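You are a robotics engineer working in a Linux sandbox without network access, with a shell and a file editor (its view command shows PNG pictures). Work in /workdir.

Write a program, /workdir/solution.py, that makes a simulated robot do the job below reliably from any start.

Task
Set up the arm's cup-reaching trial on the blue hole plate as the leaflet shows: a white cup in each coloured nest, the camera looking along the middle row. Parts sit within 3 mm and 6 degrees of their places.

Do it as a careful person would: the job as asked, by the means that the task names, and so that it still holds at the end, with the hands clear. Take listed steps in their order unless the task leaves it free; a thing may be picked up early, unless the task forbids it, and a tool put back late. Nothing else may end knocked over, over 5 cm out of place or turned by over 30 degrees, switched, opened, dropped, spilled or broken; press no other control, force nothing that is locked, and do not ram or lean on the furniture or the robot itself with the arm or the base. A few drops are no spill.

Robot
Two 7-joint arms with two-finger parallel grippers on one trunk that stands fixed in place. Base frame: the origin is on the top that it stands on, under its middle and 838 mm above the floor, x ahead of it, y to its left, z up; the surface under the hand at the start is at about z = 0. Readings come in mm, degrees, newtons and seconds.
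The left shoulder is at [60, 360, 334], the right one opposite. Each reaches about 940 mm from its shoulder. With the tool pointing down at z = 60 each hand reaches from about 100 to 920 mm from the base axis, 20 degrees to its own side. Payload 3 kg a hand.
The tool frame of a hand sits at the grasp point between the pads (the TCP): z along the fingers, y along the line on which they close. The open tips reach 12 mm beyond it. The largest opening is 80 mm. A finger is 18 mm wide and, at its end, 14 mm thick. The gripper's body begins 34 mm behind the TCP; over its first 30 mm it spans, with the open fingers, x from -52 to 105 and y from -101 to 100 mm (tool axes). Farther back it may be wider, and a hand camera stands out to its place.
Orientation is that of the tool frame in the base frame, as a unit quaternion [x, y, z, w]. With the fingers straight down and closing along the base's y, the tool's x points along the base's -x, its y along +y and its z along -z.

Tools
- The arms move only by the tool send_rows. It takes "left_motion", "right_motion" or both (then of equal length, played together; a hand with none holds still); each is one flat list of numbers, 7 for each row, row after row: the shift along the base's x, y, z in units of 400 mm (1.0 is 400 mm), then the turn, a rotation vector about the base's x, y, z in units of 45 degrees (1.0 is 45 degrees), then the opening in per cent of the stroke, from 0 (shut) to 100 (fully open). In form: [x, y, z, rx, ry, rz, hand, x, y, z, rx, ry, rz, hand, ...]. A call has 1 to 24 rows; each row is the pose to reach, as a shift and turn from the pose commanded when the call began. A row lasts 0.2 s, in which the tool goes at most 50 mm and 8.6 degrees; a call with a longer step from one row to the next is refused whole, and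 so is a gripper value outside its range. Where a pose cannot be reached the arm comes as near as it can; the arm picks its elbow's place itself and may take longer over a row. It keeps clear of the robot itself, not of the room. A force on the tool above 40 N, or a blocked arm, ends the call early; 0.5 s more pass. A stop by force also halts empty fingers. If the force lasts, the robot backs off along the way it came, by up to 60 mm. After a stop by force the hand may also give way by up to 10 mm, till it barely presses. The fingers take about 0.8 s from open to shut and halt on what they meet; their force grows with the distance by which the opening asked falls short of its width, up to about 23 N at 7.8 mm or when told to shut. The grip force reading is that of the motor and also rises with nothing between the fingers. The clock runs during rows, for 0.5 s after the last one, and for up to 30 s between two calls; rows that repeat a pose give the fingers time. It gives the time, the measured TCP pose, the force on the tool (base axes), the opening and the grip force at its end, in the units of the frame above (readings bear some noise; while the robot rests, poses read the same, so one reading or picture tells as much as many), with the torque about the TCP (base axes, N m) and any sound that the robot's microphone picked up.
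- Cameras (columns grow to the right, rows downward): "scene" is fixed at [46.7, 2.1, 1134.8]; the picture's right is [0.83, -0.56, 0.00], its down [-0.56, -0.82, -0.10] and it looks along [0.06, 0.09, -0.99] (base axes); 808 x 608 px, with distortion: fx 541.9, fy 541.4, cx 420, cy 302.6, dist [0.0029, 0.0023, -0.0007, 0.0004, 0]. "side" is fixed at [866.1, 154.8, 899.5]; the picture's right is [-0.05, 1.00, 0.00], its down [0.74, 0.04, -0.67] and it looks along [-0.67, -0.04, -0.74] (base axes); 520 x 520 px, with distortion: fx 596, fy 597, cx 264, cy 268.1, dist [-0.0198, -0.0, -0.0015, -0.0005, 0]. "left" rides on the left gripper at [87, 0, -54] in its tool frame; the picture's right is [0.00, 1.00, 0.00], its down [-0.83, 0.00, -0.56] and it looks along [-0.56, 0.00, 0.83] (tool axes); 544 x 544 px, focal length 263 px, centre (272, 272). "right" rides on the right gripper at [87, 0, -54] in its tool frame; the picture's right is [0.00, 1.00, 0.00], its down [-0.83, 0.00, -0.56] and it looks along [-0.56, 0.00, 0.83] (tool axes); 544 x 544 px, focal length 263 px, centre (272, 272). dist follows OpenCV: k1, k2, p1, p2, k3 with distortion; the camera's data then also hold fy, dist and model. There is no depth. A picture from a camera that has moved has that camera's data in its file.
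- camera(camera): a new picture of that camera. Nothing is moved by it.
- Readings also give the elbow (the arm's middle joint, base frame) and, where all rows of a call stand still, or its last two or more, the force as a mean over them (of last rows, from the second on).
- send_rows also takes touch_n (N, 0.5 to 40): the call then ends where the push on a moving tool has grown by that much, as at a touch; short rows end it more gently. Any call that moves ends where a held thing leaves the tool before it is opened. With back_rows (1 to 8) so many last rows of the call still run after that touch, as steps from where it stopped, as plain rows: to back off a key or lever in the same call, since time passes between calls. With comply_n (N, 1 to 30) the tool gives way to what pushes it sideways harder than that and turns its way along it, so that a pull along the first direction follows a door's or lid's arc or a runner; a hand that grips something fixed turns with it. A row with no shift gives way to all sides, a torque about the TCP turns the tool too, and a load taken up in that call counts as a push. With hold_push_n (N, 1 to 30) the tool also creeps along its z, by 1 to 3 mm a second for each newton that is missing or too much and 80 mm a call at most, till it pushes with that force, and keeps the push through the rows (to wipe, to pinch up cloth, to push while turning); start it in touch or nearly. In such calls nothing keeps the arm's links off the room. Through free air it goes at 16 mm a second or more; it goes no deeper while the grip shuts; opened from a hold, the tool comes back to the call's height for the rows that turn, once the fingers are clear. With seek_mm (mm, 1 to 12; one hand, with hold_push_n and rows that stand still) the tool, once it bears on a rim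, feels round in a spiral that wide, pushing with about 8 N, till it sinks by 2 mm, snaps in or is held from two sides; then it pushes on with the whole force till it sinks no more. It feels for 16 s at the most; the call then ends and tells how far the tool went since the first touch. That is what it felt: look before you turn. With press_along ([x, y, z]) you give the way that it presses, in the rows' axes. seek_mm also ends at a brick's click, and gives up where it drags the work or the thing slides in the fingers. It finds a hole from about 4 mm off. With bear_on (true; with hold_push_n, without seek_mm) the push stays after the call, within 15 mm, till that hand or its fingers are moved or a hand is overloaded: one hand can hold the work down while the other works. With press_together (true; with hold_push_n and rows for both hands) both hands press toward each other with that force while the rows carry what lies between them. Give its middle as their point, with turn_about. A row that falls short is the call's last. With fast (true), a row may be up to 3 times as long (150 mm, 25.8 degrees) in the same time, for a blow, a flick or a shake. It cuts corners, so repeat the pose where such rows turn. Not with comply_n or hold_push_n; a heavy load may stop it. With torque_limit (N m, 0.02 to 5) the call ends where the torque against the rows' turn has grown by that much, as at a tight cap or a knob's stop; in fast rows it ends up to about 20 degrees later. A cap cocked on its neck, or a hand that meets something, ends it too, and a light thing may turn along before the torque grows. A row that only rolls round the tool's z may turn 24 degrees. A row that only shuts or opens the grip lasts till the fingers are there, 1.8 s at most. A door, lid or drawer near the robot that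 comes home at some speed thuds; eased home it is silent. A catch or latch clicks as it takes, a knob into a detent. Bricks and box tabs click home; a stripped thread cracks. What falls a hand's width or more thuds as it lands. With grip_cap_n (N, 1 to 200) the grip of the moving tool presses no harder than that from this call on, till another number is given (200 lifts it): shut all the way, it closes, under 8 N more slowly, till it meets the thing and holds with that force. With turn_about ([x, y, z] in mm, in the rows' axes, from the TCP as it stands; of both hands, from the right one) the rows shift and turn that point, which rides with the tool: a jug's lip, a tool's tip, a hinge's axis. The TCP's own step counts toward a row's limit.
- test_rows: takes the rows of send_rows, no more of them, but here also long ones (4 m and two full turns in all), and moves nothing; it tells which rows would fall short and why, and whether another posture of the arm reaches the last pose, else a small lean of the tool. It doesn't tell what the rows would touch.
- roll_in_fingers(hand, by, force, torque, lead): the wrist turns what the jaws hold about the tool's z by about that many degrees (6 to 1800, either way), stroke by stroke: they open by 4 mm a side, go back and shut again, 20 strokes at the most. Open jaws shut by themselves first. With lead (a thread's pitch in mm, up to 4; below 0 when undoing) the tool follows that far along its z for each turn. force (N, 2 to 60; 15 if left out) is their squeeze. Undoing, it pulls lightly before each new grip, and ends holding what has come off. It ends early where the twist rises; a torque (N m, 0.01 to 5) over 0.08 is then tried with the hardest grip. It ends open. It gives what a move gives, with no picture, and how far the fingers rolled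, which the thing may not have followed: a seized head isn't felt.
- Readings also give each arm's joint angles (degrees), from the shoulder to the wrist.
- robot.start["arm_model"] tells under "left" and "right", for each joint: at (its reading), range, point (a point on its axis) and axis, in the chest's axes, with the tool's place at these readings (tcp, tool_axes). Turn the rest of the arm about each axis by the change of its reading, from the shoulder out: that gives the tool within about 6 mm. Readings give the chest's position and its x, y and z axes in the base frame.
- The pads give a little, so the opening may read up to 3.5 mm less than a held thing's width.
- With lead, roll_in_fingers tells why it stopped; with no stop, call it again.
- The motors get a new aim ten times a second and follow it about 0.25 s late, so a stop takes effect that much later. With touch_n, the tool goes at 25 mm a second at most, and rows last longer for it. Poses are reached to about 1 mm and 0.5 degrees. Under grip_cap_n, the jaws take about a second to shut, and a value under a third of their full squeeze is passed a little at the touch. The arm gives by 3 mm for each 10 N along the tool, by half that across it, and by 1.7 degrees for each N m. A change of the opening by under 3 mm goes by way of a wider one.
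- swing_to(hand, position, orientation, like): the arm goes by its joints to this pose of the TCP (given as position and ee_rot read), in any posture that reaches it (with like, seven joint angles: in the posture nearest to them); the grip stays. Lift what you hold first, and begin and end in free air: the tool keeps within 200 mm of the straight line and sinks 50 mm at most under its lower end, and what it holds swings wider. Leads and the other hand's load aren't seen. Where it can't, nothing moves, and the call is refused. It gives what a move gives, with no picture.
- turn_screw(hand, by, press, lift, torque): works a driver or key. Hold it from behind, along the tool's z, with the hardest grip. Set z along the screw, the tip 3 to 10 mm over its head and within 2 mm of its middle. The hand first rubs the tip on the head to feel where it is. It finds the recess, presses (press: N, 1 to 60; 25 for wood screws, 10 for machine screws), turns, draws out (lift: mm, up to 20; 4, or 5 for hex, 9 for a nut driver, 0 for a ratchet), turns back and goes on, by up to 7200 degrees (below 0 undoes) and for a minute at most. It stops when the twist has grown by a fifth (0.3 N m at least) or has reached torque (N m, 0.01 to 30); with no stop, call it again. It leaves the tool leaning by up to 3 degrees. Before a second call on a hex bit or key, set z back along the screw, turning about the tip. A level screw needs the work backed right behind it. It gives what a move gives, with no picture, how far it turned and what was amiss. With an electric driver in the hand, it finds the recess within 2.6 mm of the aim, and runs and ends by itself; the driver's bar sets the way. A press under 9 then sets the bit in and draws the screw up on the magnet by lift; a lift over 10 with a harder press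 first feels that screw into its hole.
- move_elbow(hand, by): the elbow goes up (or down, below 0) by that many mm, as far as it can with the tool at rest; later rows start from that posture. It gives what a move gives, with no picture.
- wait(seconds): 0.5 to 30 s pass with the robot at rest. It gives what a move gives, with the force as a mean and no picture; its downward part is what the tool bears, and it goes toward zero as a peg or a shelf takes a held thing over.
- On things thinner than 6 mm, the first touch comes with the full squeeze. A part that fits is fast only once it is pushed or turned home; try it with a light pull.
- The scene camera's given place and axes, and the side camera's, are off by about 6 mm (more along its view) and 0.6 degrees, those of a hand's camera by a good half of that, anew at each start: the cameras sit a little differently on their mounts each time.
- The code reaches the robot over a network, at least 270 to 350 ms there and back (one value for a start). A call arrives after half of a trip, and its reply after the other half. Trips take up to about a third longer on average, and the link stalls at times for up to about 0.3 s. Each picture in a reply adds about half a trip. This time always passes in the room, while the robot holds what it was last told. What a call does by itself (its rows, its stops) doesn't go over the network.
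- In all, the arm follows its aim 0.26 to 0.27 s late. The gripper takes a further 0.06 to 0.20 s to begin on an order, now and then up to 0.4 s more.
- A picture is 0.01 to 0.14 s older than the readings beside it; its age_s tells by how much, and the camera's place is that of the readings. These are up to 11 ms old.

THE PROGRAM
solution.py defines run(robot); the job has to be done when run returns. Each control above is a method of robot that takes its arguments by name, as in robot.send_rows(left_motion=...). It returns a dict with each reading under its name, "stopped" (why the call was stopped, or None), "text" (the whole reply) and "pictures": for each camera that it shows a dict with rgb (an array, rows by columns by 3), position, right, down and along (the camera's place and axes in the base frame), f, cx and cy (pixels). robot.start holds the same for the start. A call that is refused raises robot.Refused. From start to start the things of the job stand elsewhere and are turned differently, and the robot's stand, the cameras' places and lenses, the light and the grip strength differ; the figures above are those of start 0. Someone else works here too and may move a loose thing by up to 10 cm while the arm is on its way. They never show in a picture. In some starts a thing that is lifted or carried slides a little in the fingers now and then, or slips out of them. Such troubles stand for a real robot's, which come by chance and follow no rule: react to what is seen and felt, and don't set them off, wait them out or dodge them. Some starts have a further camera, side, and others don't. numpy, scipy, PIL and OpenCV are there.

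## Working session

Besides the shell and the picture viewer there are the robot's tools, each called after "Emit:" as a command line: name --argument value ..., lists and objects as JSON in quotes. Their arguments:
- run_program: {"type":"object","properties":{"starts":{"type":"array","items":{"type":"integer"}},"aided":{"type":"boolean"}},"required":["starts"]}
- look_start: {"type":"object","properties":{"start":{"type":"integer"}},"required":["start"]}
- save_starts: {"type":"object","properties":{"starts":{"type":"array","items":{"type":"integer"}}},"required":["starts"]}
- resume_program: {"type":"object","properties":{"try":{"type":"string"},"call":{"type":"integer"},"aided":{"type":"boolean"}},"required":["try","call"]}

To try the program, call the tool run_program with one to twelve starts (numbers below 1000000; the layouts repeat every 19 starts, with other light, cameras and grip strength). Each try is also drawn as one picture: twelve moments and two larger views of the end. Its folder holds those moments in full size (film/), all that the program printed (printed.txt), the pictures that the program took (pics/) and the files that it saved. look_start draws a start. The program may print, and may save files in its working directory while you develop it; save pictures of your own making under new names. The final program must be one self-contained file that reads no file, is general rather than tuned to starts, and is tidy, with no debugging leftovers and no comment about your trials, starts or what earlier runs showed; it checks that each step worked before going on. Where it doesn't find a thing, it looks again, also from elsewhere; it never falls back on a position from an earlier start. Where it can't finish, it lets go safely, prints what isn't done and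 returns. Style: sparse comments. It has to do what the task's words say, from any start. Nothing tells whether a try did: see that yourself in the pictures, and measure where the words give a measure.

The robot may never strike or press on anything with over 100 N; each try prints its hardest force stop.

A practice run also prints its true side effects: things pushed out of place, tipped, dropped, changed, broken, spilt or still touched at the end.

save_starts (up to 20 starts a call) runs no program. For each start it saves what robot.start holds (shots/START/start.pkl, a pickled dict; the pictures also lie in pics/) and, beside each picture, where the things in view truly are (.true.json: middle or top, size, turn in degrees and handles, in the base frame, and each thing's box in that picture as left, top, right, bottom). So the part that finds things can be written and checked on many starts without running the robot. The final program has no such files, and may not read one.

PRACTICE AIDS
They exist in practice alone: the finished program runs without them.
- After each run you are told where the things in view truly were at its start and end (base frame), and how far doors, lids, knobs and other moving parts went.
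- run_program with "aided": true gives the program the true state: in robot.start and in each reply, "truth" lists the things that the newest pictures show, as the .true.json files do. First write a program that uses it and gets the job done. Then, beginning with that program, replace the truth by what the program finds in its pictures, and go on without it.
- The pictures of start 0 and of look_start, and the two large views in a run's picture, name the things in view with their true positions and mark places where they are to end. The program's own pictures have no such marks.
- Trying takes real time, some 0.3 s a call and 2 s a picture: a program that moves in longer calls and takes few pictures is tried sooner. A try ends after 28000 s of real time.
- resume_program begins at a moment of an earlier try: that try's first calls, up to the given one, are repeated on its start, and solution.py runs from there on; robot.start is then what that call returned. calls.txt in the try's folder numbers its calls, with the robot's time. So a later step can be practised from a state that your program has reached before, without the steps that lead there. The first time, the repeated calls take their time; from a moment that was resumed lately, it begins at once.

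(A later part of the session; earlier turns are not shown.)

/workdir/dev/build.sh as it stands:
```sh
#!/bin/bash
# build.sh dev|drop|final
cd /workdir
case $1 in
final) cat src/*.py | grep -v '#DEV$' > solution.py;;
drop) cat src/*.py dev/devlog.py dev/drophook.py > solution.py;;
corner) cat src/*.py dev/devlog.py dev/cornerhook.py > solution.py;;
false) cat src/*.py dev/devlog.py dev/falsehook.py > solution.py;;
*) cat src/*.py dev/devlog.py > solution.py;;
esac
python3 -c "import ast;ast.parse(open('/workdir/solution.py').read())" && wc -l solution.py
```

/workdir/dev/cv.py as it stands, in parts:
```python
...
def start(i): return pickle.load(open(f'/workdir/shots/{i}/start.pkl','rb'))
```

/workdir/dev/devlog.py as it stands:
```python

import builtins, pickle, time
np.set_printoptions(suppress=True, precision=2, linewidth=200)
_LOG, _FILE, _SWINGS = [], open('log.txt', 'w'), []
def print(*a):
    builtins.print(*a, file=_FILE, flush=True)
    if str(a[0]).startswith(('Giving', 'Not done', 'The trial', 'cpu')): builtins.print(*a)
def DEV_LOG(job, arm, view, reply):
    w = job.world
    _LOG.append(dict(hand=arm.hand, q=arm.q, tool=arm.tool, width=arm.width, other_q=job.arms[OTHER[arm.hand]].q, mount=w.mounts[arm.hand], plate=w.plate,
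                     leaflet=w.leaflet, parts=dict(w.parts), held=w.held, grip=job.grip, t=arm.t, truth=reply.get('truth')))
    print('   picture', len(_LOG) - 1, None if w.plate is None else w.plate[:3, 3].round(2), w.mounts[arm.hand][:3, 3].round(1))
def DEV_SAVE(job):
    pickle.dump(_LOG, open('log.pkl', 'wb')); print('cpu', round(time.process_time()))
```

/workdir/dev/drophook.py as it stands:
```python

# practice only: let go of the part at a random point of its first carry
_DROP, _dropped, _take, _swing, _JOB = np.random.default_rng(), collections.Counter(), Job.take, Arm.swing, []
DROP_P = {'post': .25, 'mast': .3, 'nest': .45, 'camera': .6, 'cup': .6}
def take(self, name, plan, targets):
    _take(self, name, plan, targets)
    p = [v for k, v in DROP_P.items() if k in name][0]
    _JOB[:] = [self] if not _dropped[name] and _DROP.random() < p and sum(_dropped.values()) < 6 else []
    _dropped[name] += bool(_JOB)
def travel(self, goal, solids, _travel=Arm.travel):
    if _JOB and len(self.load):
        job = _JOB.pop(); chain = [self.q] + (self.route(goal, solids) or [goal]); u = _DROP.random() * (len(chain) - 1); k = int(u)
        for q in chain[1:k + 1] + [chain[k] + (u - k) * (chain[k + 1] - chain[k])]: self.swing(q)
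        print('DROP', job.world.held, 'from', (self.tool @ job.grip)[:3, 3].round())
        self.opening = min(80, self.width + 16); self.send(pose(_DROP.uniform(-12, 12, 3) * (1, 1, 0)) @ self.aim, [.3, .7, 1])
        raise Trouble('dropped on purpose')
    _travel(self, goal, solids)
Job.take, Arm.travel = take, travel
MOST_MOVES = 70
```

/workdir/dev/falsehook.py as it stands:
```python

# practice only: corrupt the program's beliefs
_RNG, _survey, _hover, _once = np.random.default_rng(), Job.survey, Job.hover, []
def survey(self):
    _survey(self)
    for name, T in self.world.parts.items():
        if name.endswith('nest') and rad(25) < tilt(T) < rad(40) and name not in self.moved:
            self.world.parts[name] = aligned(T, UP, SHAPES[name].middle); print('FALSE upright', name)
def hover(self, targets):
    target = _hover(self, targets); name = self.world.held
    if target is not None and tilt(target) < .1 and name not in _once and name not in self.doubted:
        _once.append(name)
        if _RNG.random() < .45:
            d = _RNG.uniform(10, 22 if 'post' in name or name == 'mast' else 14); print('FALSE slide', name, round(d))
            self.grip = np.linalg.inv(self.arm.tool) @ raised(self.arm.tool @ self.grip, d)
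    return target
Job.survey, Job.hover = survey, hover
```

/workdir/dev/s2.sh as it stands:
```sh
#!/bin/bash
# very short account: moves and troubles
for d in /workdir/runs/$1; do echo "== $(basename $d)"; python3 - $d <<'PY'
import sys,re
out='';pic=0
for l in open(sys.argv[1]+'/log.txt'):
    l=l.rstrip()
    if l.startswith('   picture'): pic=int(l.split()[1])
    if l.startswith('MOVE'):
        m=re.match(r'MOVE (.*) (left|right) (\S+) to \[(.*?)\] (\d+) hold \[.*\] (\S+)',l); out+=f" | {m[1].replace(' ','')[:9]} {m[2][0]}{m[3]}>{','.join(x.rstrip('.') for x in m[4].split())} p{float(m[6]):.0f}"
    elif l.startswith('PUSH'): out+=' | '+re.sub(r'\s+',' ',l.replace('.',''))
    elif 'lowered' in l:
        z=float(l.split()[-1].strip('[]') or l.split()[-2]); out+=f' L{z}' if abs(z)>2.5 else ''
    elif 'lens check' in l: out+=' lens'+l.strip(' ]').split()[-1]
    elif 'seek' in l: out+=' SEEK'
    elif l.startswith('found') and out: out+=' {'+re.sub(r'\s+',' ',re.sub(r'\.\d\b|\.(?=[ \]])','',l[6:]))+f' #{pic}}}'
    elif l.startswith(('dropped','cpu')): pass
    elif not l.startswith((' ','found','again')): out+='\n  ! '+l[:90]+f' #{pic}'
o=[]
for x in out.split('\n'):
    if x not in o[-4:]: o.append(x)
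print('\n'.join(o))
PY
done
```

```bash
cd /workdir; python3 - <<'E'
L=[l.split() for l in open('runs/039_start1012/calls.txt')]
p=0;out=''
for n,t,_,c in L:
    out+=f"{n}:{c[:2]}{float(t)-p:.1f} "+('\n' if c=='camera' else ''); p=float(t)
print(out)
E
cd dev; ./s2.sh '040*'; ls ../runs/039_start1012/pics | head -5;  ls ../runs/039_start1012/film
```

```text
1:se0.9 2:se1.9 3:se1.6 4:sw1.9 5:sw4.9 6:ca0.3 
7:sw2.5 8:ca0.3 
9:sw2.5 10:ca0.3 
11:sw3.1 12:ca0.4 
13:sw3.7 14:sw3.5 15:ca0.3 
16:sw1.8 17:ca0.3 
18:sw1.8 19:ca0.4 
20:sw2.4 21:ca0.3 
22:sw3.2 23:ca0.3 
24:sw18.0 25:se1.4 26:ca0.4 
27:se4.0 28:se1.8 29:se2.1 30:sw2.2 31:ca0.4 
32:se3.0 33:se3.1 34:se1.9 35:se1.8 36:ca0.3 
37:sw3.9 38:se1.3 39:ca0.3 
40:se4.0 41:se1.3 42:se2.2 43:sw1.5 44:sw2.1 45:ca0.3 
46:se3.9 47:se1.0 48:se1.1 49:se3.0 50:se1.9 51:se2.0 52:ca0.4 
53:sw2.4 54:se1.3 55:ca0.3 
56:se4.1 57:se1.2 58:se2.1 59:sw2.7 60:ca0.3 
61:se3.1 62:se2.6 63:se1.5 64:se1.9 65:ca0.3 
66:sw4.0 67:se1.5 68:ca0.3 
69:se4.1 70:se1.2 71:se2.3 72:sw2.3 73:sw2.0 74:ca0.4 
75:se3.1 76:se3.0 77:se2.1 78:se1.9 79:ca0.3 
80:sw7.5 81:sw3.2 82:sw2.2 83:sw1.9 84:se1.3 85:ca0.3 
86:se4.1 87:se2.0 88:se2.0 89:sw2.2 90:sw3.9 91:ca0.3 
92:se3.1 93:se1.1 94:se3.0 95:se1.9 96:se1.8 97:ca0.4 
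98:sw3.6 99:sw1.6 100:se1.5 101:ca0.3 
102:se4.1 103:se1.7 104:se2.1 105:sw1.8 106:sw1.4 107:ca0.3 
108:se3.1 109:se3.0 110:se1.9 111:se1.9 112:ca0.3 
113:sw5.0 114:sw2.6 115:sw2.2 116:se1.2 117:ca0.4 
118:se4.1 119:se1.7 120:se2.1 121:sw1.9 122:ca0.3 
123:se3.2 124:se1.0 125:se1.1 126:se3.0 127:se1.7 128:se1.8 129:ca0.4 
130:sw2.4 131:se1.3 132:ca0.3 
133:se4.2 134:se1.3 135:se2.0 136:sw2.1 137:sw3.2 138:ca0.3 
139:se3.1 140:se1.1 141:se1.0 142:se3.1 143:se1.8 144:se1.9 145:ca0.3 
146:sw5.6 147:ca0.4 
148:sw3.8 149:sw1.9 150:se1.2 151:ca0.4 
152:se4.0 153:se2.1 154:se2.0 155:sw1.8 156:sw1.7 157:ca0.3 
158:se3.4 159:se1.0 160:se1.1 161:se3.0 162:se1.9 163:se2.1 164:ca0.3 
165:sw4.8 166:sw2.5 167:sw3.1 168:sw2.9 169:sw2.2 170:se1.3 171:ca0.3 
172:se4.1 173:se2.0 174:se2.1 175:sw2.3 176:sw1.9 177:ca0.4 
178:se3.3 179:se1.2 180:se1.1 181:se3.0 182:se1.9 183:se2.0 184:ca0.4 
185:sw4.2 186:sw1.9 187:se1.3 188:ca0.3 
189:se4.1 190:se1.8 191:se2.1 192:sw4.4 193:ca0.3 
194:se3.3 195:se1.1 196:se3.0 197:se1.9 198:se2.0 199:ca0.4 
200:sw2.1 201:ca0.3 
202:sw2.8 203:ca0.4 
204:sw2.5 205:ca0.4 
206:sw3.4 207:ca0.4 
208:sw3.8 209:sw3.4 210:ca0.4 
211:sw1.9 212:ca0.3 
213:sw2.1 214:ca0.3 
215:sw2.6 216:ca0.3 
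217:sw3.3 218:ca0.3 
219:sw4.5 
== 040_start1012
 | tallpost l1.9>365,-100,4 p10 | mediumpos l0.9>365,10,4 p0
  ! the medium post did not come up #12 {medium post 0.45 [177 2 13 ] 90 #21} | mediumpos l7.8>365,10,4 p50 | shortpost l1.7>255,-45,4 p0 | mast l1.2>310,120,4 p0 | rednest r4.6>255,-45,34 p30 | yellownes r1.7>365,10,59 p20 | greennest l2.4>365,-100,84 p10 | camera l2.4>310,120,119 p20 lens-0.5 | cup1 l1.2>255,-45,54 p0 | cup3 r2.7>365,10,79 p10 | cup2 r1.7>365,-100,104 p10
  ! The trial is set up. #61
000_left.json
000_left.png
000_right.json
000_right.png
000_scene.json
00_0s.png
01_24s.png
02_57s.png
03_83s.png
04_107s.png
05_129s.png
06_169s.png
07_200s.png
08_252s.png
09_313s.png
10_368s.png
11_444s.png
```

```bash
cd /workdir; cat > solution.py <<'E'
def run(robot):
    print(robot.start.get('stopped'))
    print(robot.start['text'][:1200])
E
```

```text
(no output)
```

Emit:
resume_program --try "039_start1012" --call 62

```text
start 1012: the program ran to its end; ended at 130 s after 0 calls; force stops 1, the hardest at 40 N; side effects: trial post short is still touched; picture: runs/041_start1012/film.png
truly, at the start (base frame, mm): short post middle [255.0, 10.0, 26.0], turned 10.0 degrees; red cup nest middle [330.0, 171.0, 14.0], turned -96.0 degrees; white trial cup middle [260.0, 323.0, 25.0], turned 41.0 degrees; medium post middle [182.0, 16.0, 35.0], turned -115.0 degrees; yellow cup nest middle [97.0, 101.0, 15.0], turned -55.0 degrees; white trial cup middle [518.0, 320.0, 25.0], turned 73.0 degrees; tall post middle [101.0, 33.0, 47.0], turned -18.0 degrees; green cup nest middle [139.0, -77.0, 15.0], turned 66.0 degrees; white trial cup middle [436.0, 196.0, 25.0], turned -28.0 degrees; camera mast middle [415.0, -215.0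, 69.0], turned -90.0 degrees; white trial camera middle [418.0, -113.0, 39.0], turned 42.0 degrees; leaflet middle [594.0, -31.0, 133.0], turned -93.0 degrees; cell camera head middle [877.0, 431.0, 123.0], turned to 0.0 degrees (shut -90.0, open 90.0); camera lead middle [802.0, 521.0, 19.0]; cell camera lens middle [898.0, 406.0, 132.0], turned to -0.1 degrees (shut -15.0, open 60.0)
truly, at the end (base frame, mm): short post middle [255.0, -45.0, 26.0], turned -65.0 degrees; red cup nest middle [330.0, 171.0, 14.0], turned -96.0 degrees; white trial cup middle [260.0, 323.0, 25.0], turned 41.0 degrees; medium post middle [365.0, 10.0, 39.0], turned -100.0 degrees; yellow cup nest middle [97.0, 101.0, 15.0], turned -55.0 degrees; white trial cup middle [518.0, 320.0, 25.0], turned 73.0 degrees; tall post middle [365.0, -100.0, 51.0], turned -34.0 degrees; green cup nest middle [139.0, -77.0, 15.0], turned 66.0 degrees; white trial cup middle [436.0, 196.0, 25.0], turned -28.0 degrees; camera mast middle [415.0, -215.0, 69.0], turned -90.0 degrees; white trial camera middle [418.0, -113.0, 39.0], turned 42.0 degrees; leaflet middle [594.0, -31.0, 133.0], turned -93.0 degrees
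truly, parts that move: cell camera head turns from -90 (shut) to 90 (open) degrees: 0 at the start, 0 to 0 on the way, 0 at the end; cell camera lens turns from -15 (shut) to 60 (open) degrees: -0.1 at the start, -0.1 to -0.1 on the way, -0.1 at the end
stopped in row 10 (left hand): the force on the tool passed its limit at 40 N (the readings are from after the stop); the commanded pose is now the measured one
time: 129.3
left_position: [254.8, -45.0, 38.4]
left_ee_rot: [0.866, -0.5, 0.002, -0.001]
left_contact_force: [-0.5, 0.0, 0.4]
left_mean force: [0.68, 0.63, 0.72]
left_ft_torque: [-0.01, 0.01, -0.03]
left_width: 25.4
left_grip_force: 30.0
left_joint angles: [53.6, 21.5, 8.2, 145.0, -13.3, 14.0, -165.8]
left_elbow: [166.4, 199.9, 596.3]
right_position: [394.8, -494.6, 552.3]
right_ee_rot: [-0.001, 1.0, -0.001, 0.001]
right_contact_force: [0.2, -0.3, 1.2]
right_mean force: [0.07, 0.08, -0.06]
right_ft_torque: [0.02, 0.0, 0.01]
right_width: 80.1
right_grip_force: 0.0
right_joint angles: [-20.7, -33.0, -0.8, 118.1, -0.5, 94.8, -21.5]
right_elbow: [-38.3, -325.5, 642.0]
left joints allow a turn about the tool's z of: [80.0, -340.0]
chest position: [0.0, 0.1, 334.0]
chest axes: [[1.0, 0.0, 0.0], [0.0, 1.0, 0.0], [0.0, 0.0, 1.0]]
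stops so far: 1, the hardest at 40 N
stopped in row 10 (left hand): the force on the tool passed its limit at 40 N (the readings are from after the stop); the commanded pose is now the measured one
```

```bash
cd /workdir; dev/build.sh final; md5sum solution.py; grep -h -i 'stop' runs/0[23]*/log.txt | cut -c1-140 | sed 's/[-0-9.]\+/N/g' | sort | uniq -c | sort -rn | head -20
```

```text
1908 solution.py
c9f02f0ac595bd1b02c02afd0b7640f9  solution.py
      4 the right arm was stopped on its way
      3 the left arm was stopped on its way
      2   Ns right rows hold_ seek_ press at [N N  N] off [ N  N  N] N w N F [N, N, N] stopped in row N (right hand):
      2   Ns left rows touch at [ N N   N] off [N N N] N w N F [N, N, N] stopped in row N (left hand): the force
      2   Ns left rows touch at [ N N   N ] off [ N N  N] N w N F [N, N, N] stopped in row N (left hand): the force
      1   Ns right swing  at [N N N] off [ N  N N] N w N F [N, N, N] stopped (right hand): the held thing left 
      1   Ns right swing  at [N  N N] off [ N N  N] N w N F [N, N, N] stopped (right hand): the held thing left the 
      1   Ns right swing  at [N  N N] off [ N  N N] N w N F [N, N, N] stopped (right hand): the held thing left the 
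      1   Ns right swing  at [ N N  N] off [N  N  N] N w N F [N, N, N] stopped (right hand): the held thing
      1   Ns right swing  at [ N N  N] off [  N N N] N w N F [N, N, N] stopped (right hand): the held thing l
      1   Ns right rows touch at [N N  N] off [N N  N] N w N F [N, N, N] stopped in row N (right hand): the force on t
      1   Ns right rows touch at [N N  N] off [N N  N] N w N F [N, N, N] stopped in row N (right hand): the force 
      1   Ns right rows touch at [N N  N] off [ N  N N] N w N F [N, N, N] stopped in row N (right hand): the force on
      1   Ns right rows touch at [N  N N] off [N   N  N] N w N F [N, N, N] stopped in row N (right hand): the force o
      1   Ns right rows touch at [N   N  N] off [N  N   N] N w N F [N, N, N] stopped in row N (right hand): the force on
      1   Ns right rows touch at [N   N  N] off [N  N   N] N w N F [N, N, N] stopped in row N (right hand): the force o
      1   Ns right rows touch at [ N N   N] off [N N N] N w N F [N, N, N] stopped in row N (right hand): the force
      1   Ns right rows touch at [ N N   N] off [N N  N] N w N F [N, N, N] stopped in row N (right hand): the forc
      1   Ns right rows touch at [ N N   N] off [ N N  N] N w N F [N, N, N] stopped in row N (right hand): the forc
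      1   Ns right rows hold_ seek_ press at [N N  N] off [N  N  N] N w N F [N, N, N] stopped in row N (right hand):
```

```bash
cd /workdir; cmp solution.py /tmp/final_039.py && echo same
```

```text
same
```

Emit:
run_program --starts '[1018,1019,1020,1021,1022,1023]'

```text
start 1018: the program ran to its end; ended at 501 s after 237 calls; force stops 0; side effects: none; picture: runs/042_start1018/film.png
truly, at the start (base frame, mm): short post middle [448.0, -104.0, 22.0], turned 76.0 degrees; red cup nest middle [427.0, 127.0, 15.0], turned -61.0 degrees; white trial cup middle [243.0, 306.0, 25.0], turned -5.0 degrees; medium post middle [277.0, -285.0, 35.0], turned 46.0 degrees; yellow cup nest middle [339.0, 177.0, 14.0], turned 73.0 degrees; white trial cup middle [348.0, 285.0, 25.0], turned -36.0 degrees; tall post middle [176.0, -71.0, 47.0], turned -14.0 degrees; green cup nest middle [108.0, 79.0, 15.0], turned 90.0 degrees; white trial cup middle [475.0, 331.0, 25.0], turned -113.0 degrees; camera mast middle [415.0, -215.0, 69.0], turned -90.0 degrees; white trial camera middle [179.0, 128.0, 21.0], turned -86.0 degrees; leaflet middle [605.0, -8.0, 133.0], turned -86.0 degrees; cell camera head middle [877.0, 431.0, 123.0], turned to 0.0 degrees (shut -90.0, open 90.0); camera lead middle [802.0, 521.0, 19.0]; cell camera lens middle [898.0, 406.0, 132.0], turned to -0.1 degrees (shut -15.0, open 60.0); cell camera middle [876.0, 452.0, 87.0], turned -90.0 degrees
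truly, at the end (base frame, mm): short post middle [255.0, -45.0, 26.0], turned 47.0 degrees; red cup nest middle [255.0, -45.0, 49.0], turned -91.0 degrees; white trial cup middle [365.0, 10.0, 104.0], turned -50.0 degrees; medium post middle [365.0, 10.0, 39.0], turned 76.0 degrees; yellow cup nest middle [365.0, 10.0, 74.0], turned 94.0 degrees; white trial cup middle [255.0, -44.0, 79.0], turned -36.0 degrees; tall post middle [365.0, -100.0, 51.0], turned 46.0 degrees; green cup nest middle [365.0, -100.0, 99.0], turned 75.0 degrees; white trial cup middle [365.0, -100.0, 129.0], turned -143.0 degrees; camera mast middle [310.0, 120.0, 69.0], turned -75.0 degrees; white trial camera middle [310.0, 118.0, 158.0], turned 0.0 degrees
truly, parts that move: cell camera head turns from -90 (shut) to 90 (open) degrees: 0 at the start, 0 to 0 on the way, 0 at the end; cell camera lens turns from -15 (shut) to 60 (open) degrees: -0.1 at the start, -0.1 to -0.1 on the way, -0.1 at the end; tester lid clamp turns from 0 (shut) to 90 (open) degrees: 90 at the start, 90 to 90 on the way, 90 at the end; tester lid turns from 0 (shut) to 100 (open) degrees: -0 at the start, -0 to -0 on the way, -0 at the end; sprung pin bed slides from 0 (shut) to 1 (open) mm: -0 at the start, -0 to -0 on the way, -0 at the end
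The trial is set up.

start 1019: the program ran to its end; ended at 519 s after 250 calls; force stops 0; side effects: none; picture: runs/042_start1019/film.png
truly, at the start (base frame, mm): short post middle [223.0, -250.0, 22.0], turned -136.0 degrees; red cup nest middle [199.0, -17.0, 15.0], turned -158.0 degrees; white trial cup middle [383.0, 347.0, 25.0], turned 108.0 degrees; medium post middle [70.0, 48.0, 35.0], turned 31.0 degrees; yellow cup nest middle [95.0, 196.0, 15.0], turned -68.0 degrees; white trial cup middle [152.0, 78.0, 25.0], turned 133.0 degrees; tall post middle [439.0, -123.0, 47.0], turned -87.0 degrees; green cup nest middle [266.0, 167.0, 14.0], turned 26.0 degrees; white trial cup middle [504.0, 272.0, 25.0], turned 139.0 degrees; camera mast middle [415.0, -215.0, 69.0], turned -90.0 degrees; white trial camera middle [278.0, 314.0, 39.0], turned -5.0 degrees; leaflet middle [597.0, -30.0, 133.0], turned -85.0 degrees; camera lead middle [802.0, 521.0, 19.0]; cell camera head middle [877.0, 431.0, 123.0], turned to 0.0 degrees (shut -90.0, open 90.0)
truly, at the end (base frame, mm): short post middle [255.0, -45.0, 26.0], turned -90.0 degrees; red cup nest middle [255.0, -45.0, 49.0], turned -158.0 degrees; white trial cup middle [366.0, -99.0, 129.0], turned 80.0 degrees; medium post middle [365.0, 10.0, 39.0], turned 1.0 degrees; yellow cup nest middle [366.0, 10.0, 74.0], turned -113.0 degrees; white trial cup middle [256.0, -44.0, 79.0], turned 58.0 degrees; tall post middle [365.0, -100.0, 51.0], turned -27.0 degrees; green cup nest middle [365.0, -100.0, 99.0], turned 139.0 degrees; white trial cup middle [366.0, 10.0, 104.0], turned 139.0 degrees; camera mast middle [310.0, 120.0, 69.0], turned -45.0 degrees; white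 trial camera middle [310.0, 117.0, 158.0], turned -2.0 degrees
truly, parts that move: cell camera head turns from -90 (shut) to 90 (open) degrees: 0 at the start, 0 to 0 on the way, 0 at the end; tester lid clamp turns from 0 (shut) to 90 (open) degrees: 90 at the start, 90 to 90 on the way, 90 at the end; tester lid turns from 0 (shut) to 100 (open) degrees: -0 at the start, -0 to -0 on the way, -0 at the end; sprung pin bed slides from 0 (shut) to 1 (open) mm: -0 at the start, -0 to -0 on the way, -0 at the end
not where expected: cup 1
The trial is set up.

start 1020: the program ran to its end; ended at 475 s after 233 calls; force stops 0; side effects: none; picture: runs/042_start1020/film.png
truly, at the start (base frame, mm): short post middle [164.0, -265.0, 22.0], turned 15.0 degrees; red cup nest middle [311.0, 199.0, 14.0], turned 104.0 degrees; white trial cup middle [229.0, 347.0, 25.0], turned 69.0 degrees; medium post middle [445.0, 75.0, 35.0], turned 21.0 degrees; yellow cup nest middle [161.0, 52.0, 15.0], turned -52.0 degrees; white trial cup middle [110.0, 229.0, 25.0], turned 169.0 degrees; tall post middle [177.0, -19.0, 13.0], turned -97.0 degrees; green cup nest middle [155.0, -124.0, 15.0], turned 27.0 degrees; white trial cup middle [470.0, 329.0, 25.0], turned 165.0 degrees; camera mast middle [415.0, -215.0, 69.0], turned -90.0 degrees; white trial camera middle [421.0, 139.0, 39.0], turned 164.0 degrees; leaflet middle [585.0, -42.0, 133.0], turned -89.0 degrees; camera lead middle [802.0, 521.0, 19.0]; cell camera head middle [877.0, 431.0, 123.0], turned to 0.0 degrees (shut -90.0, open 90.0); cell camera lens middle [898.0, 405.0, 132.0], turned to -0.1 degrees (shut -15.0, open 60.0)
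truly, at the end (base frame, mm): short post middle [255.0, -45.0, 26.0], turned -31.0 degrees; red cup nest middle [255.0, -45.0, 49.0], turned 101.0 degrees; white trial cup middle [366.0, -99.0, 129.0], turned 99.0 degrees; medium post middle [365.0, 10.0, 39.0], turned 6.0 degrees; yellow cup nest middle [365.0, 10.0, 74.0], turned -125.0 degrees; white trial cup middle [256.0, -45.0, 79.0], turned -131.0 degrees; tall post middle [365.0, -100.0, 51.0], turned -100.0 degrees; green cup nest middle [365.0, -100.0, 99.0], turned -65.0 degrees; white trial cup middle [365.0, 11.0, 104.0], turned 106.0 degrees; camera mast middle [310.0, 120.0, 69.0], turned -75.0 degrees; white trial camera middle [311.0, 117.0, 158.0], turned 1.0 degrees
truly, parts that move: cell camera head turns from -90 (shut) to 90 (open) degrees: 0 at the start, 0 to 0 on the way, 0 at the end; cell camera lens turns from -15 (shut) to 60 (open) degrees: -0.1 at the start, -0.1 to -0.1 on the way, -0.1 at the end; tester lid clamp turns from 0 (shut) to 90 (open) degrees: 90 at the start, 90 to 90 on the way, 90 at the end; tester lid turns from 0 (shut) to 100 (open) degrees: -0 at the start, -0 to -0 on the way, -0 at the end
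The trial is set up.

start 1021: the program ran to its end; ended at 436 s after 221 calls; force stops 0; side effects: none; picture: runs/042_start1021/film.png
truly, at the start (base frame, mm): short post middle [441.0, 61.0, 22.0], turned 174.0 degrees; red cup nest middle [425.0, -62.0, 15.0], turned 34.0 degrees; white trial cup middle [418.0, 356.0, 25.0], turned 95.0 degrees; medium post middle [187.0, -33.0, 35.0], turned -177.0 degrees; yellow cup nest middle [263.0, 305.0, 15.0], turned -112.0 degrees; white trial cup middle [332.0, 388.0, 25.0], turned -179.0 degrees; tall post middle [449.0, -327.0, 47.0], turned -143.0 degrees; green cup nest middle [132.0, -131.0, 15.0], turned -156.0 degrees; white trial cup middle [48.0, 205.0, 25.0], turned -9.0 degrees; camera mast middle [415.0, -215.0, 69.0], turned -90.0 degrees; white trial camera middle [263.0, 168.0, 39.0], turned -58.0 degrees; leaflet middle [579.0, 10.0, 133.0], turned -90.0 degrees
truly, at the end (base frame, mm): short post middle [255.0, -45.0, 26.0], turned 159.0 degrees; red cup nest middle [255.0, -45.0, 49.0], turned 34.0 degrees; white trial cup middle [365.0, 11.0, 104.0], turned 20.0 degrees; medium post middle [365.0, 10.0, 39.0], turned -88.0 degrees; yellow cup nest middle [365.0, 10.0, 74.0], turned -55.0 degrees; white trial cup middle [365.0, -100.0, 129.0], turned 106.0 degrees; tall post middle [365.0, -100.0, 51.0], turned -128.0 degrees; green cup nest middle [365.0, -100.0, 99.0], turned -112.0 degrees; white trial cup middle [256.0, -45.0, 79.0], turned 66.0 degrees; camera mast middle [310.0, 120.0, 69.0], turned -75.0 degrees; white trial camera middle [310.0, 117.0, 158.0], turned -1.0 degrees
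truly, parts that move: tester lid clamp turns from 0 (shut) to 90 (open) degrees: 90 at the start, 90 to 90 on the way, 90 at the end; tester lid turns from 0 (shut) to 100 (open) degrees: -0 at the start, -0 to -0 on the way, -0 at the end; sprung pin bed slides from 0 (shut) to 1 (open) mm: -0 at the start, -0 to -0 on the way, -0 at the end
The trial is set up.

start 1022: the program ran to its end; ended at 486 s after 252 calls; force stops 0; side effects: none; picture: runs/042_start1022/film.png
truly, at the start (base frame, mm): short post middle [236.0, -269.0, 22.0], turned 74.0 degrees; red cup nest middle [160.0, -21.0, 15.0], turned 171.0 degrees; white trial cup middle [254.0, 321.0, 25.0], turned -80.0 degrees; medium post middle [75.0, -41.0, 35.0], turned -62.0 degrees; yellow cup nest middle [419.0, 279.0, 14.0], turned -168.0 degrees; white trial cup middle [425.0, 72.0, 25.0], turned 94.0 degrees; tall post middle [448.0, -106.0, 47.0], turned 81.0 degrees; green cup nest middle [254.0, 189.0, 15.0], turned -7.0 degrees; white trial cup middle [103.0, 95.0, 25.0], turned 118.0 degrees; camera mast middle [415.0, -215.0, 69.0], turned -90.0 degrees; white trial camera middle [171.0, 78.0, 24.0], turned 90.0 degrees; leaflet middle [606.0, -25.0, 133.0], turned -85.0 degrees; cell camera head middle [877.0, 431.0, 123.0], turned to 0.0 degrees (shut -90.0, open 90.0); camera lead middle [802.0, 521.0, 19.0]; cell camera lens middle [898.0, 406.0, 132.0], turned to -0.1 degrees (shut -15.0, open 60.0); cell camera middle [876.0, 452.0, 87.0], turned -90.0 degrees
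truly, at the end (base frame, mm): short post middle [255.0, -45.0, 26.0], turned 104.0 degrees; red cup nest middle [255.0, -45.0, 49.0], turned -131.0 degrees; white trial cup middle [367.0, -100.0, 129.0], turned -36.0 degrees; medium post middle [365.0, 10.0, 39.0], turned -47.0 degrees; yellow cup nest middle [365.0, 10.0, 74.0], turned -154.0 degrees; white trial cup middle [365.0, 11.0, 104.0], turned 49.0 degrees; tall post middle [365.0, -100.0, 51.0], turned 126.0 degrees; green cup nest middle [366.0, -100.0, 99.0], turned -97.0 degrees; white trial cup middle [254.0, -45.0, 79.0], turned 119.0 degrees; camera mast middle [310.0, 120.0, 69.0], turned 0.0 degrees; white trial camera middle [310.0, 117.0, 158.0], turned 1.0 degrees
truly, parts that move: cell camera head turns from -90 (shut) to 90 (open) degrees: 0 at the start, 0 to 0 on the way, 0 at the end; cell camera lens turns from -15 (shut) to 60 (open) degrees: -0.1 at the start, -0.1 to -0.1 on the way, -0.1 at the end; tester lid clamp turns from 0 (shut) to 90 (open) degrees: 90 at the start, 90 to 90 on the way, 90 at the end; tester lid turns from 0 (shut) to 100 (open) degrees: -0 at the start, -0 to -0 on the way, -0 at the end; sprung pin bed slides from 0 (shut) to 1 (open) mm: -0 at the start, -0 to -0 on the way, -0 at the end
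The trial is set up.

start 1023: the program ran to its end; ended at 644 s after 317 calls; force stops 0; side effects: none; picture: runs/042_start1023/film.png
truly, at the start (base frame, mm): short post middle [263.0, -139.0, 22.0], turned 125.0 degrees; red cup nest middle [175.0, -117.0, 15.0], turned -129.0 degrees; white trial cup middle [104.0, 83.0, 25.0], turned -151.0 degrees; medium post middle [448.0, -277.0, 35.0], turned -162.0 degrees; yellow cup nest middle [409.0, 174.0, 14.0], turned 92.0 degrees; white trial cup middle [84.0, 209.0, 25.0], turned -65.0 degrees; tall post middle [450.0, -66.0, 13.0], turned 87.0 degrees; green cup nest middle [500.0, 305.0, 15.0], turned -116.0 degrees; white trial cup middle [382.0, 334.0, 25.0], turned -97.0 degrees; camera mast middle [415.0, -215.0, 69.0], turned -90.0 degrees; white trial camera middle [233.0, 311.0, 23.0], turned -8.0 degrees; leaflet middle [621.0, -49.0, 133.0], turned -98.0 degrees; cell camera head middle [877.0, 431.0, 123.0], turned to 0.0 degrees (shut -90.0, open 90.0); cell camera lens middle [898.0, 406.0, 132.0], turned to -0.1 degrees (shut -15.0, open 60.0); camera lead middle [802.0, 521.0, 19.0]
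truly, at the end (base frame, mm): short post middle [255.0, -45.0, 26.0], turned 80.0 degrees; red cup nest middle [256.0, -45.0, 49.0], turned -144.0 degrees; white trial cup middle [255.0, -44.0, 79.0], turned -166.0 degrees; medium post middle [365.0, 10.0, 39.0], turned -162.0 degrees; yellow cup nest middle [365.0, 10.0, 74.0], turned 126.0 degrees; white trial cup middle [367.0, -100.0, 129.0], turned -20.0 degrees; tall post middle [365.0, -100.0, 51.0], turned 4.0 degrees; green cup nest middle [365.0, -100.0, 99.0], turned -87.0 degrees; white trial cup middle [365.0, 11.0, 104.0], turned -127.0 degrees; camera mast middle [310.0, 120.0, 69.0], turned -75.0 degrees; white trial camera middle [310.0, 117.0, 158.0], turned -2.0 degrees
truly, parts that move: cell camera head turns from -90 (shut) to 90 (open) degrees: 0 at the start, 0 to 0 on the way, 0 at the end; cell camera lens turns from -15 (shut) to 60 (open) degrees: -0.1 at the start, -0.1 to -0.1 on the way, -0.1 at the end; tester lid clamp turns from 0 (shut) to 90 (open) degrees: 90 at the start, 90 to 90 on the way, 90 at the end; tester lid turns from 0 (shut) to 100 (open) degrees: -0 at the start, -0 to -0 on the way, -0 at the end; sprung pin bed slides from 0 (shut) to 1 (open) mm: -0 at the start, -0 to -0 on the way, -0 at the end
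The trial is set up.
```

```bash
cd /workdir; cmp solution.py /tmp/final_039.py && echo same
```

```text
same
```

Emit:
run_program --starts '[1024,1025,1026,1027,1028,1029,1030]'

```text
start 1024: the program ran to its end; ended at 439 s after 216 calls; force stops 0; side effects: none; picture: runs/043_start1024/film.png
truly, at the start (base frame, mm): short post middle [116.0, -60.0, 22.0], turned 61.0 degrees; red cup nest middle [413.0, 312.0, 15.0], turned -129.0 degrees; white trial cup middle [272.0, 317.0, 25.0], turned -38.0 degrees; medium post middle [443.0, -155.0, 35.0], turned -67.0 degrees; yellow cup nest middle [387.0, 399.0, 15.0], turned 156.0 degrees; white trial cup middle [117.0, 43.0, 25.0], turned 178.0 degrees; tall post middle [356.0, -159.0, 47.0], turned -15.0 degrees; green cup nest middle [418.0, 35.0, 14.0], turned 164.0 degrees; white trial cup middle [503.0, 313.0, 25.0], turned 150.0 degrees; camera mast middle [415.0, -215.0, 69.0], turned -90.0 degrees; white trial camera middle [418.0, 159.0, 24.0], turned 175.0 degrees; leaflet middle [618.0, -44.0, 133.0], turned -98.0 degrees
truly, at the end (base frame, mm): short post middle [255.0, -45.0, 26.0], turned 61.0 degrees; red cup nest middle [256.0, -45.0, 49.0], turned -143.0 degrees; white trial cup middle [366.0, 10.0, 104.0], turned -22.0 degrees; medium post middle [365.0, 10.0, 39.0], turned -37.0 degrees; yellow cup nest middle [365.0, 10.0, 74.0], turned 83.0 degrees; white trial cup middle [255.0, -45.0, 79.0], turned 118.0 degrees; tall post middle [365.0, -100.0, 51.0], turned -1.0 degrees; green cup nest middle [365.0, -101.0, 99.0], turned 169.0 degrees; white trial cup middle [365.0, -100.0, 129.0], turned 135.0 degrees; camera mast middle [310.0, 120.0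, 69.0], turned -75.0 degrees; white trial camera middle [310.0, 117.0, 158.0], turned 1.0 degrees
truly, parts that move: tester lid clamp turns from 0 (shut) to 90 (open) degrees: 90 at the start, 90 to 90 on the way, 90 at the end; tester lid turns from 0 (shut) to 100 (open) degrees: -0 at the start, -0 to -0 on the way, -0 at the end; sprung pin bed slides from 0 (shut) to 1 (open) mm: -0 at the start, -0 to -0 on the way, -0 at the end; cell camera head turns from -90 (shut) to 90 (open) degrees: 0 at the start, 0 to 0 on the way, 0 at the end
The trial is set up.

start 1025: the program ran to its end; ended at 420 s after 209 calls; force stops 0; side effects: none; picture: runs/043_start1025/film.png
truly, at the start (base frame, mm): short post middle [165.0, -211.0, 22.0], turned -98.0 degrees; red cup nest middle [412.0, 96.0, 14.0], turned -88.0 degrees; white trial cup middle [127.0, 202.0, 25.0], turned 77.0 degrees; medium post middle [100.0, 16.0, 35.0], turned 178.0 degrees; yellow cup nest middle [207.0, 185.0, 14.0], turned -90.0 degrees; white trial cup middle [177.0, 421.0, 25.0], turned -18.0 degrees; tall post middle [414.0, -114.0, 47.0], turned -66.0 degrees; green cup nest middle [429.0, 197.0, 15.0], turned 74.0 degrees; white trial cup middle [463.0, 445.0, 25.0], turned 72.0 degrees; camera mast middle [415.0, -165.0, 69.0], turned -90.0 degrees; white trial camera middle [299.0, 360.0, 39.0], turned -96.0 degrees; leaflet middle [616.0, -18.0, 133.0], turned -99.0 degrees; cell camera head middle [877.0, 481.0, 123.0], turned to 0.0 degrees (shut -90.0, open 90.0); camera lead middle [802.0, 571.0, 19.0]; cell camera lens middle [898.0, 456.0, 132.0], turned to -0.1 degrees (shut -15.0, open 60.0)
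truly, at the end (base frame, mm): short post middle [255.0, 5.0, 26.0], turned -128.0 degrees; red cup nest middle [255.0, 5.0, 49.0], turned 27.0 degrees; white trial cup middle [255.0, 6.0, 79.0], turned 152.0 degrees; medium post middle [365.0, 60.0, 39.0], turned -167.0 degrees; yellow cup nest middle [365.0, 60.0, 74.0], turned -63.0 degrees; white trial cup middle [365.0, -51.0, 129.0], turned -123.0 degrees; tall post middle [365.0, -50.0, 51.0], turned -110.0 degrees; green cup nest middle [365.0, -50.0, 99.0], turned 45.0 degrees; white trial cup middle [365.0, 60.0, 104.0], turned 72.0 degrees; camera mast middle [310.0, 170.0, 69.0], turned 180.0 degrees; white trial camera middle [310.0, 168.0, 158.0], turned -1.0 degrees
truly, parts that move: cell camera head turns from -90 (shut) to 90 (open) degrees: 0 at the start, 0 to 0 on the way, 0 at the end; cell camera lens turns from -15 (shut) to 60 (open) degrees: -0.1 at the start, -0.1 to -0.1 on the way, -0.1 at the end; tester lid turns from 0 (shut) to 100 (open) degrees: -0 at the start, -0 to -0 on the way, -0 at the end; sprung pin bed slides from 0 (shut) to 1 (open) mm: -0 at the start, -0 to -0 on the way, -0 at the end
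The trial is set up.

start 1026: the program ran to its end; ended at 490 s after 246 calls; force stops 0; side effects: none; picture: runs/043_start1026/film.png
truly, at the start (base frame, mm): short post middle [416.0, 66.0, 22.0], turned -50.0 degrees; red cup nest middle [298.0, 400.0, 15.0], turned 6.0 degrees; white trial cup middle [138.0, 195.0, 25.0], turned 92.0 degrees; medium post middle [176.0, -25.0, 13.0], turned -91.0 degrees; yellow cup nest middle [406.0, -42.0, 14.0], turned -82.0 degrees; white trial cup middle [452.0, 385.0, 25.0], turned 59.0 degrees; tall post middle [21.0, -126.0, 47.0], turned 143.0 degrees; green cup nest middle [100.0, 11.0, 15.0], turned 111.0 degrees; white trial cup middle [437.0, 149.0, 25.0], turned -3.0 degrees; camera mast middle [415.0, -165.0, 69.0], turned -90.0 degrees; white trial camera middle [337.0, 221.0, 39.0], turned -121.0 degrees; leaflet middle [613.0, 21.0, 133.0], turned -83.0 degrees; cell camera head middle [877.0, 481.0, 123.0], turned to 0.0 degrees (shut -90.0, open 90.0); camera lead middle [802.0, 571.0, 19.0]; cell camera lens middle [898.0, 455.0, 132.0], turned to -0.1 degrees (shut -15.0, open 60.0); cell camera middle [876.0, 501.0, 87.0], turned -90.0 degrees
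truly, at the end (base frame, mm): short post middle [255.0, 5.0, 26.0], turned -110.0 degrees; red cup nest middle [255.0, 5.0, 49.0], turned 82.0 degrees; white trial cup middle [255.0, 4.0, 79.0], turned 47.0 degrees; medium post middle [365.0, 60.0, 39.0], turned 160.0 degrees; yellow cup nest middle [365.0, 60.0, 74.0], turned -78.0 degrees; white trial cup middle [364.0, -51.0, 129.0], turned 59.0 degrees; tall post middle [365.0, -50.0, 51.0], turned 173.0 degrees; green cup nest middle [365.0, -50.0, 99.0], turned 96.0 degrees; white trial cup middle [365.0, 60.0, 104.0], turned -33.0 degrees; camera mast middle [310.0, 170.0, 69.0], turned 149.0 degrees; white trial camera middle [310.0, 167.0, 158.0], turned 1.0 degrees
truly, parts that move: cell camera head turns from -90 (shut) to 90 (open) degrees: 0 at the start, 0 to 0 on the way, 0 at the end; cell camera lens turns from -15 (shut) to 60 (open) degrees: -0.1 at the start, -0.1 to -0.1 on the way, -0.1 at the end; tester lid turns from 0 (shut) to 100 (open) degrees: -0 at the start, -0 to -0 on the way, -0 at the end; sprung pin bed slides from 0 (shut) to 1 (open) mm: -0 at the start, -0 to -0 on the way, -0 at the end; tester lid clamp turns from 0 (shut) to 90 (open) degrees: 90 at the start, 90 to 90 on the way, 90 at the end
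The trial is set up.

start 1027: the program ran to its end; ended at 497 s after 250 calls; force stops 0; side effects: none; picture: runs/043_start1027/film.png
truly, at the start (base frame, mm): short post middle [401.0, -159.0, 22.0], turned 83.0 degrees; red cup nest middle [140.0, 75.0, 15.0], turned -58.0 degrees; white trial cup middle [280.0, 196.0, 25.0], turned -151.0 degrees; medium post middle [261.0, -280.0, 35.0], turned 173.0 degrees; yellow cup nest middle [265.0, 367.0, 15.0], turned -54.0 degrees; white trial cup middle [392.0, 320.0, 25.0], turned -119.0 degrees; tall post middle [507.0, -301.0, 47.0], turned 117.0 degrees; green cup nest middle [105.0, -54.0, 15.0], turned -116.0 degrees; white trial cup middle [478.0, 322.0, 25.0], turned 95.0 degrees; camera mast middle [415.0, -215.0, 69.0], turned -90.0 degrees; white trial camera middle [172.0, 169.0, 39.0], turned -168.0 degrees; leaflet middle [600.0, -18.0, 133.0], turned -85.0 degrees; cell camera head middle [877.0, 431.0, 123.0], turned to 0.0 degrees (shut -90.0, open 90.0); cell camera lens middle [898.0, 405.0, 132.0], turned to -0.1 degrees (shut -15.0, open 60.0); camera lead middle [802.0, 521.0, 19.0]
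truly, at the end (base frame, mm): short post middle [255.0, -45.0, 26.0], turned 98.0 degrees; red cup nest middle [255.0, -44.0, 49.0], turned -28.0 degrees; white trial cup middle [255.0, -44.0, 79.0], turned -121.0 degrees; medium post middle [365.0, 10.0, 39.0], turned -157.0 degrees; yellow cup nest middle [365.0, 9.0, 74.0], turned 40.0 degrees; white trial cup middle [366.0, 10.0, 104.0], turned -134.0 degrees; tall post middle [365.0, -100.0, 51.0], turned 117.0 degrees; green cup nest middle [365.0, -100.0, 99.0], turned -57.0 degrees; white trial cup middle [366.0, -100.0, 129.0], turned 154.0 degrees; camera mast middle [310.0, 120.0, 69.0], turned -11.0 degrees; white trial camera middle [310.0, 117.0, 158.0], turned 2.0 degrees
truly, parts that move: cell camera head turns from -90 (shut) to 90 (open) degrees: 0 at the start, 0 to 0 on the way, 0 at the end; cell camera lens turns from -15 (shut) to 60 (open) degrees: -0.1 at the start, -0.1 to -0.1 on the way, -0.1 at the end; tester lid clamp turns from 0 (shut) to 90 (open) degrees: 90 at the start, 90 to 90 on the way, 90 at the end; tester lid turns from 0 (shut) to 100 (open) degrees: -0 at the start, -0 to -0 on the way, -0 at the end
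the mast did not come up
The trial is set up.

start 1028: the program ran to its end; ended at 533 s after 274 calls; force stops 0; side effects: none; picture: runs/043_start1028/film.png
truly, at the start (base frame, mm): short post middle [76.0, -132.0, 22.0], turned 164.0 degrees; red cup nest middle [169.0, 100.0, 15.0], turned -14.0 degrees; white trial cup middle [73.0, 205.0, 25.0], turned 48.0 degrees; medium post middle [192.0, -81.0, 35.0], turned -43.0 degrees; yellow cup nest middle [422.0, 41.0, 14.0], turned -150.0 degrees; white trial cup middle [310.0, 371.0, 25.0], turned 6.0 degrees; tall post middle [123.0, -60.0, 47.0], turned -69.0 degrees; green cup nest middle [508.0, 291.0, 15.0], turned 119.0 degrees; white trial cup middle [292.0, 272.0, 25.0], turned 157.0 degrees; camera mast middle [415.0, -215.0, 69.0], turned -90.0 degrees; white trial camera middle [429.0, 172.0, 39.0], turned -70.0 degrees; leaflet middle [609.0, -5.0, 133.0], turned -82.0 degrees
truly, at the end (base frame, mm): short post middle [255.0, -45.0, 26.0], turned 179.0 degrees; red cup nest middle [255.0, -45.0, 49.0], turned -74.0 degrees; white trial cup middle [255.0, -44.0, 79.0], turned 123.0 degrees; medium post middle [365.0, 10.0, 39.0], turned 1.0 degrees; yellow cup nest middle [365.0, 10.0, 74.0], turned -101.0 degrees; white trial cup middle [365.0, -100.0, 129.0], turned -9.0 degrees; tall post middle [365.0, -100.0, 51.0], turned -10.0 degrees; green cup nest middle [365.0, -100.0, 99.0], turned 179.0 degrees; white trial cup middle [366.0, 11.0, 104.0], turned 126.0 degrees; camera mast middle [310.0, 120.0, 69.0], turned -75.0 degrees; white trial camera middle [310.0, 118.0, 158.0], turned 0.0 degrees
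truly, parts that move: tester lid clamp turns from 0 (shut) to 90 (open) degrees: 90 at the start, 90 to 90 on the way, 90 at the end; cell camera head turns from -90 (shut) to 90 (open) degrees: 0 at the start, 0 to 0 on the way, 0 at the end; cell camera lens turns from -15 (shut) to 60 (open) degrees: -0.1 at the start, -0.1 to -0.1 on the way, -0.1 at the end; tester lid turns from 0 (shut) to 100 (open) degrees: -0 at the start, -0 to -0 on the way, -0 at the end; sprung pin bed slides from 0 (shut) to 1 (open) mm: -0 at the start, -0 to -0 on the way, -0 at the end
the camera did not come up
The trial is set up.

start 1029: the program ran to its end; ended at 324 s after 133 calls; force stops 0; side effects: none; picture: runs/043_start1029/film.png
truly, at the start (base frame, mm): short post middle [210.0, -310.0, 22.0], turned 83.0 degrees; red cup nest middle [297.0, 191.0, 15.0], turned 117.0 degrees; white trial cup middle [377.0, 353.0, 25.0], turned 75.0 degrees; medium post middle [37.0, 80.0, 35.0], turned -67.0 degrees; yellow cup nest middle [110.0, -52.0, 14.0], turned -174.0 degrees; white trial cup middle [406.0, 242.0, 25.0], turned -164.0 degrees; tall post middle [85.0, -127.0, 47.0], turned 16.0 degrees; green cup nest middle [323.0, 55.0, 14.0], turned 92.0 degrees; white trial cup middle [250.0, 346.0, 25.0], turned -132.0 degrees; camera mast middle [315.0, -215.0, 69.0], turned -90.0 degrees; white trial camera middle [52.0, 157.0, 39.0], turned 178.0 degrees; leaflet middle [473.0, -102.0, 133.0], turned -91.0 degrees; cell camera head middle [777.0, 431.0, 123.0], turned to 0.0 degrees (shut -90.0, open 90.0); cell camera lens middle [798.0, 406.0, 132.0], turned to -0.1 degrees (shut -15.0, open 60.0); camera lead middle [702.0,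 521.0, 19.0]; cell camera middle [776.0, 452.0, 87.0], turned -90.0 degrees
truly, at the end (base frame, mm): short post middle [210.0, -310.0, 22.0], turned 83.0 degrees; red cup nest middle [297.0, 191.0, 15.0], turned 117.0 degrees; white trial cup middle [377.0, 353.0, 25.0], turned 75.0 degrees; medium post middle [37.0, 62.0, 13.0], turned -104.0 degrees; yellow cup nest middle [179.0, 47.0, 44.0], turned 105.0 degrees; white trial cup middle [406.0, 242.0, 25.0], turned -164.0 degrees; tall post middle [265.0, -100.0, 51.0], turned 16.0 degrees; green cup nest middle [323.0, 55.0, 14.0], turned 92.0 degrees; white trial cup middle [250.0, 346.0, 25.0], turned -132.0 degrees; camera mast middle [315.0, -215.0, 69.0], turned -90.0 degrees; white trial camera middle [212.0, -46.0, 43.0], turned 60.0 degrees
truly, parts that move: cell camera head turns from -90 (shut) to 90 (open) degrees: 0 at the start, 0 to 0 on the way, 0 at the end; cell camera lens turns from -15 (shut) to 60 (open) degrees: -0.1 at the start, -0.1 to -0.1 on the way, -0.1 at the end
the medium post did not come up
Giving up: I find no way to grasp the medium post.
Not done: medium post, short post, mast, red nest, yellow nest, green nest, camera, cup, cup, cup

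start 1030: the program ran to its end; ended at 633 s after 299 calls; force stops 0; side effects: none; picture: runs/043_start1030/film.png
truly, at the start (base frame, mm): short post middle [440.0, -54.0, 22.0], turned 106.0 degrees; red cup nest middle [208.0, -42.0, 14.0], turned -176.0 degrees; white trial cup middle [138.0, 56.0, 25.0], turned 86.0 degrees; medium post middle [426.0, -142.0, 35.0], turned 51.0 degrees; yellow cup nest middle [442.0, 91.0, 15.0], turned -104.0 degrees; white trial cup middle [137.0, 150.0, 25.0], turned 129.0 degrees; tall post middle [170.0, -145.0, 13.0], turned 2.0 degrees; green cup nest middle [366.0, 195.0, 14.0], turned 112.0 degrees; white trial cup middle [307.0, 359.0, 25.0], turned 53.0 degrees; camera mast middle [415.0, -215.0, 69.0], turned -90.0 degrees; white trial camera middle [494.0, 297.0, 39.0], turned 18.0 degrees; leaflet middle [588.0, 5.0, 133.0], turned -89.0 degrees; camera lead middle [802.0, 521.0, 19.0]; cell camera head middle [877.0, 431.0, 123.0], turned to 0.0 degrees (shut -90.0, open 90.0); cell camera lens middle [898.0, 405.0, 132.0], turned to -0.1 degrees (shut -15.0, open 60.0); cell camera middle [876.0, 451.0, 87.0], turned -90.0 degrees
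truly, at the end (base frame, mm): short post middle [255.0, -45.0, 26.0], turned 132.0 degrees; red cup nest middle [255.0, -45.0, 49.0], turned 116.0 degrees; white trial cup middle [256.0, -45.0, 79.0], turned 26.0 degrees; medium post middle [365.0, 10.0, 39.0], turned 36.0 degrees; yellow cup nest middle [365.0, 9.0, 74.0], turned -177.0 degrees; white trial cup middle [365.0, 11.0, 104.0], turned 144.0 degrees; tall post middle [365.0, -100.0, 51.0], turned 153.0 degrees; green cup nest middle [365.0, -100.0, 99.0], turned 63.0 degrees; white trial cup middle [365.0, -101.0, 129.0], turned -7.0 degrees; camera mast middle [310.0, 120.0, 69.0], turned -30.0 degrees; white trial camera middle [310.0, 117.0, 158.0], turned 1.0 degrees
truly, parts that move: cell camera head turns from -90 (shut) to 90 (open) degrees: 0 at the start, 0 to 0 on the way, 0 at the end; cell camera lens turns from -15 (shut) to 60 (open) degrees: -0.1 at the start, -0.1 to -0.1 on the way, -0.1 at the end; tester lid clamp turns from 0 (shut) to 90 (open) degrees: 90 at the start, 90 to 90 on the way, 90 at the end; tester lid turns from 0 (shut) to 100 (open) degrees: -0 at the start, -0 to -0 on the way, -0 at the end
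not where expected: short post
the right arm took another posture
The trial is set up.
```

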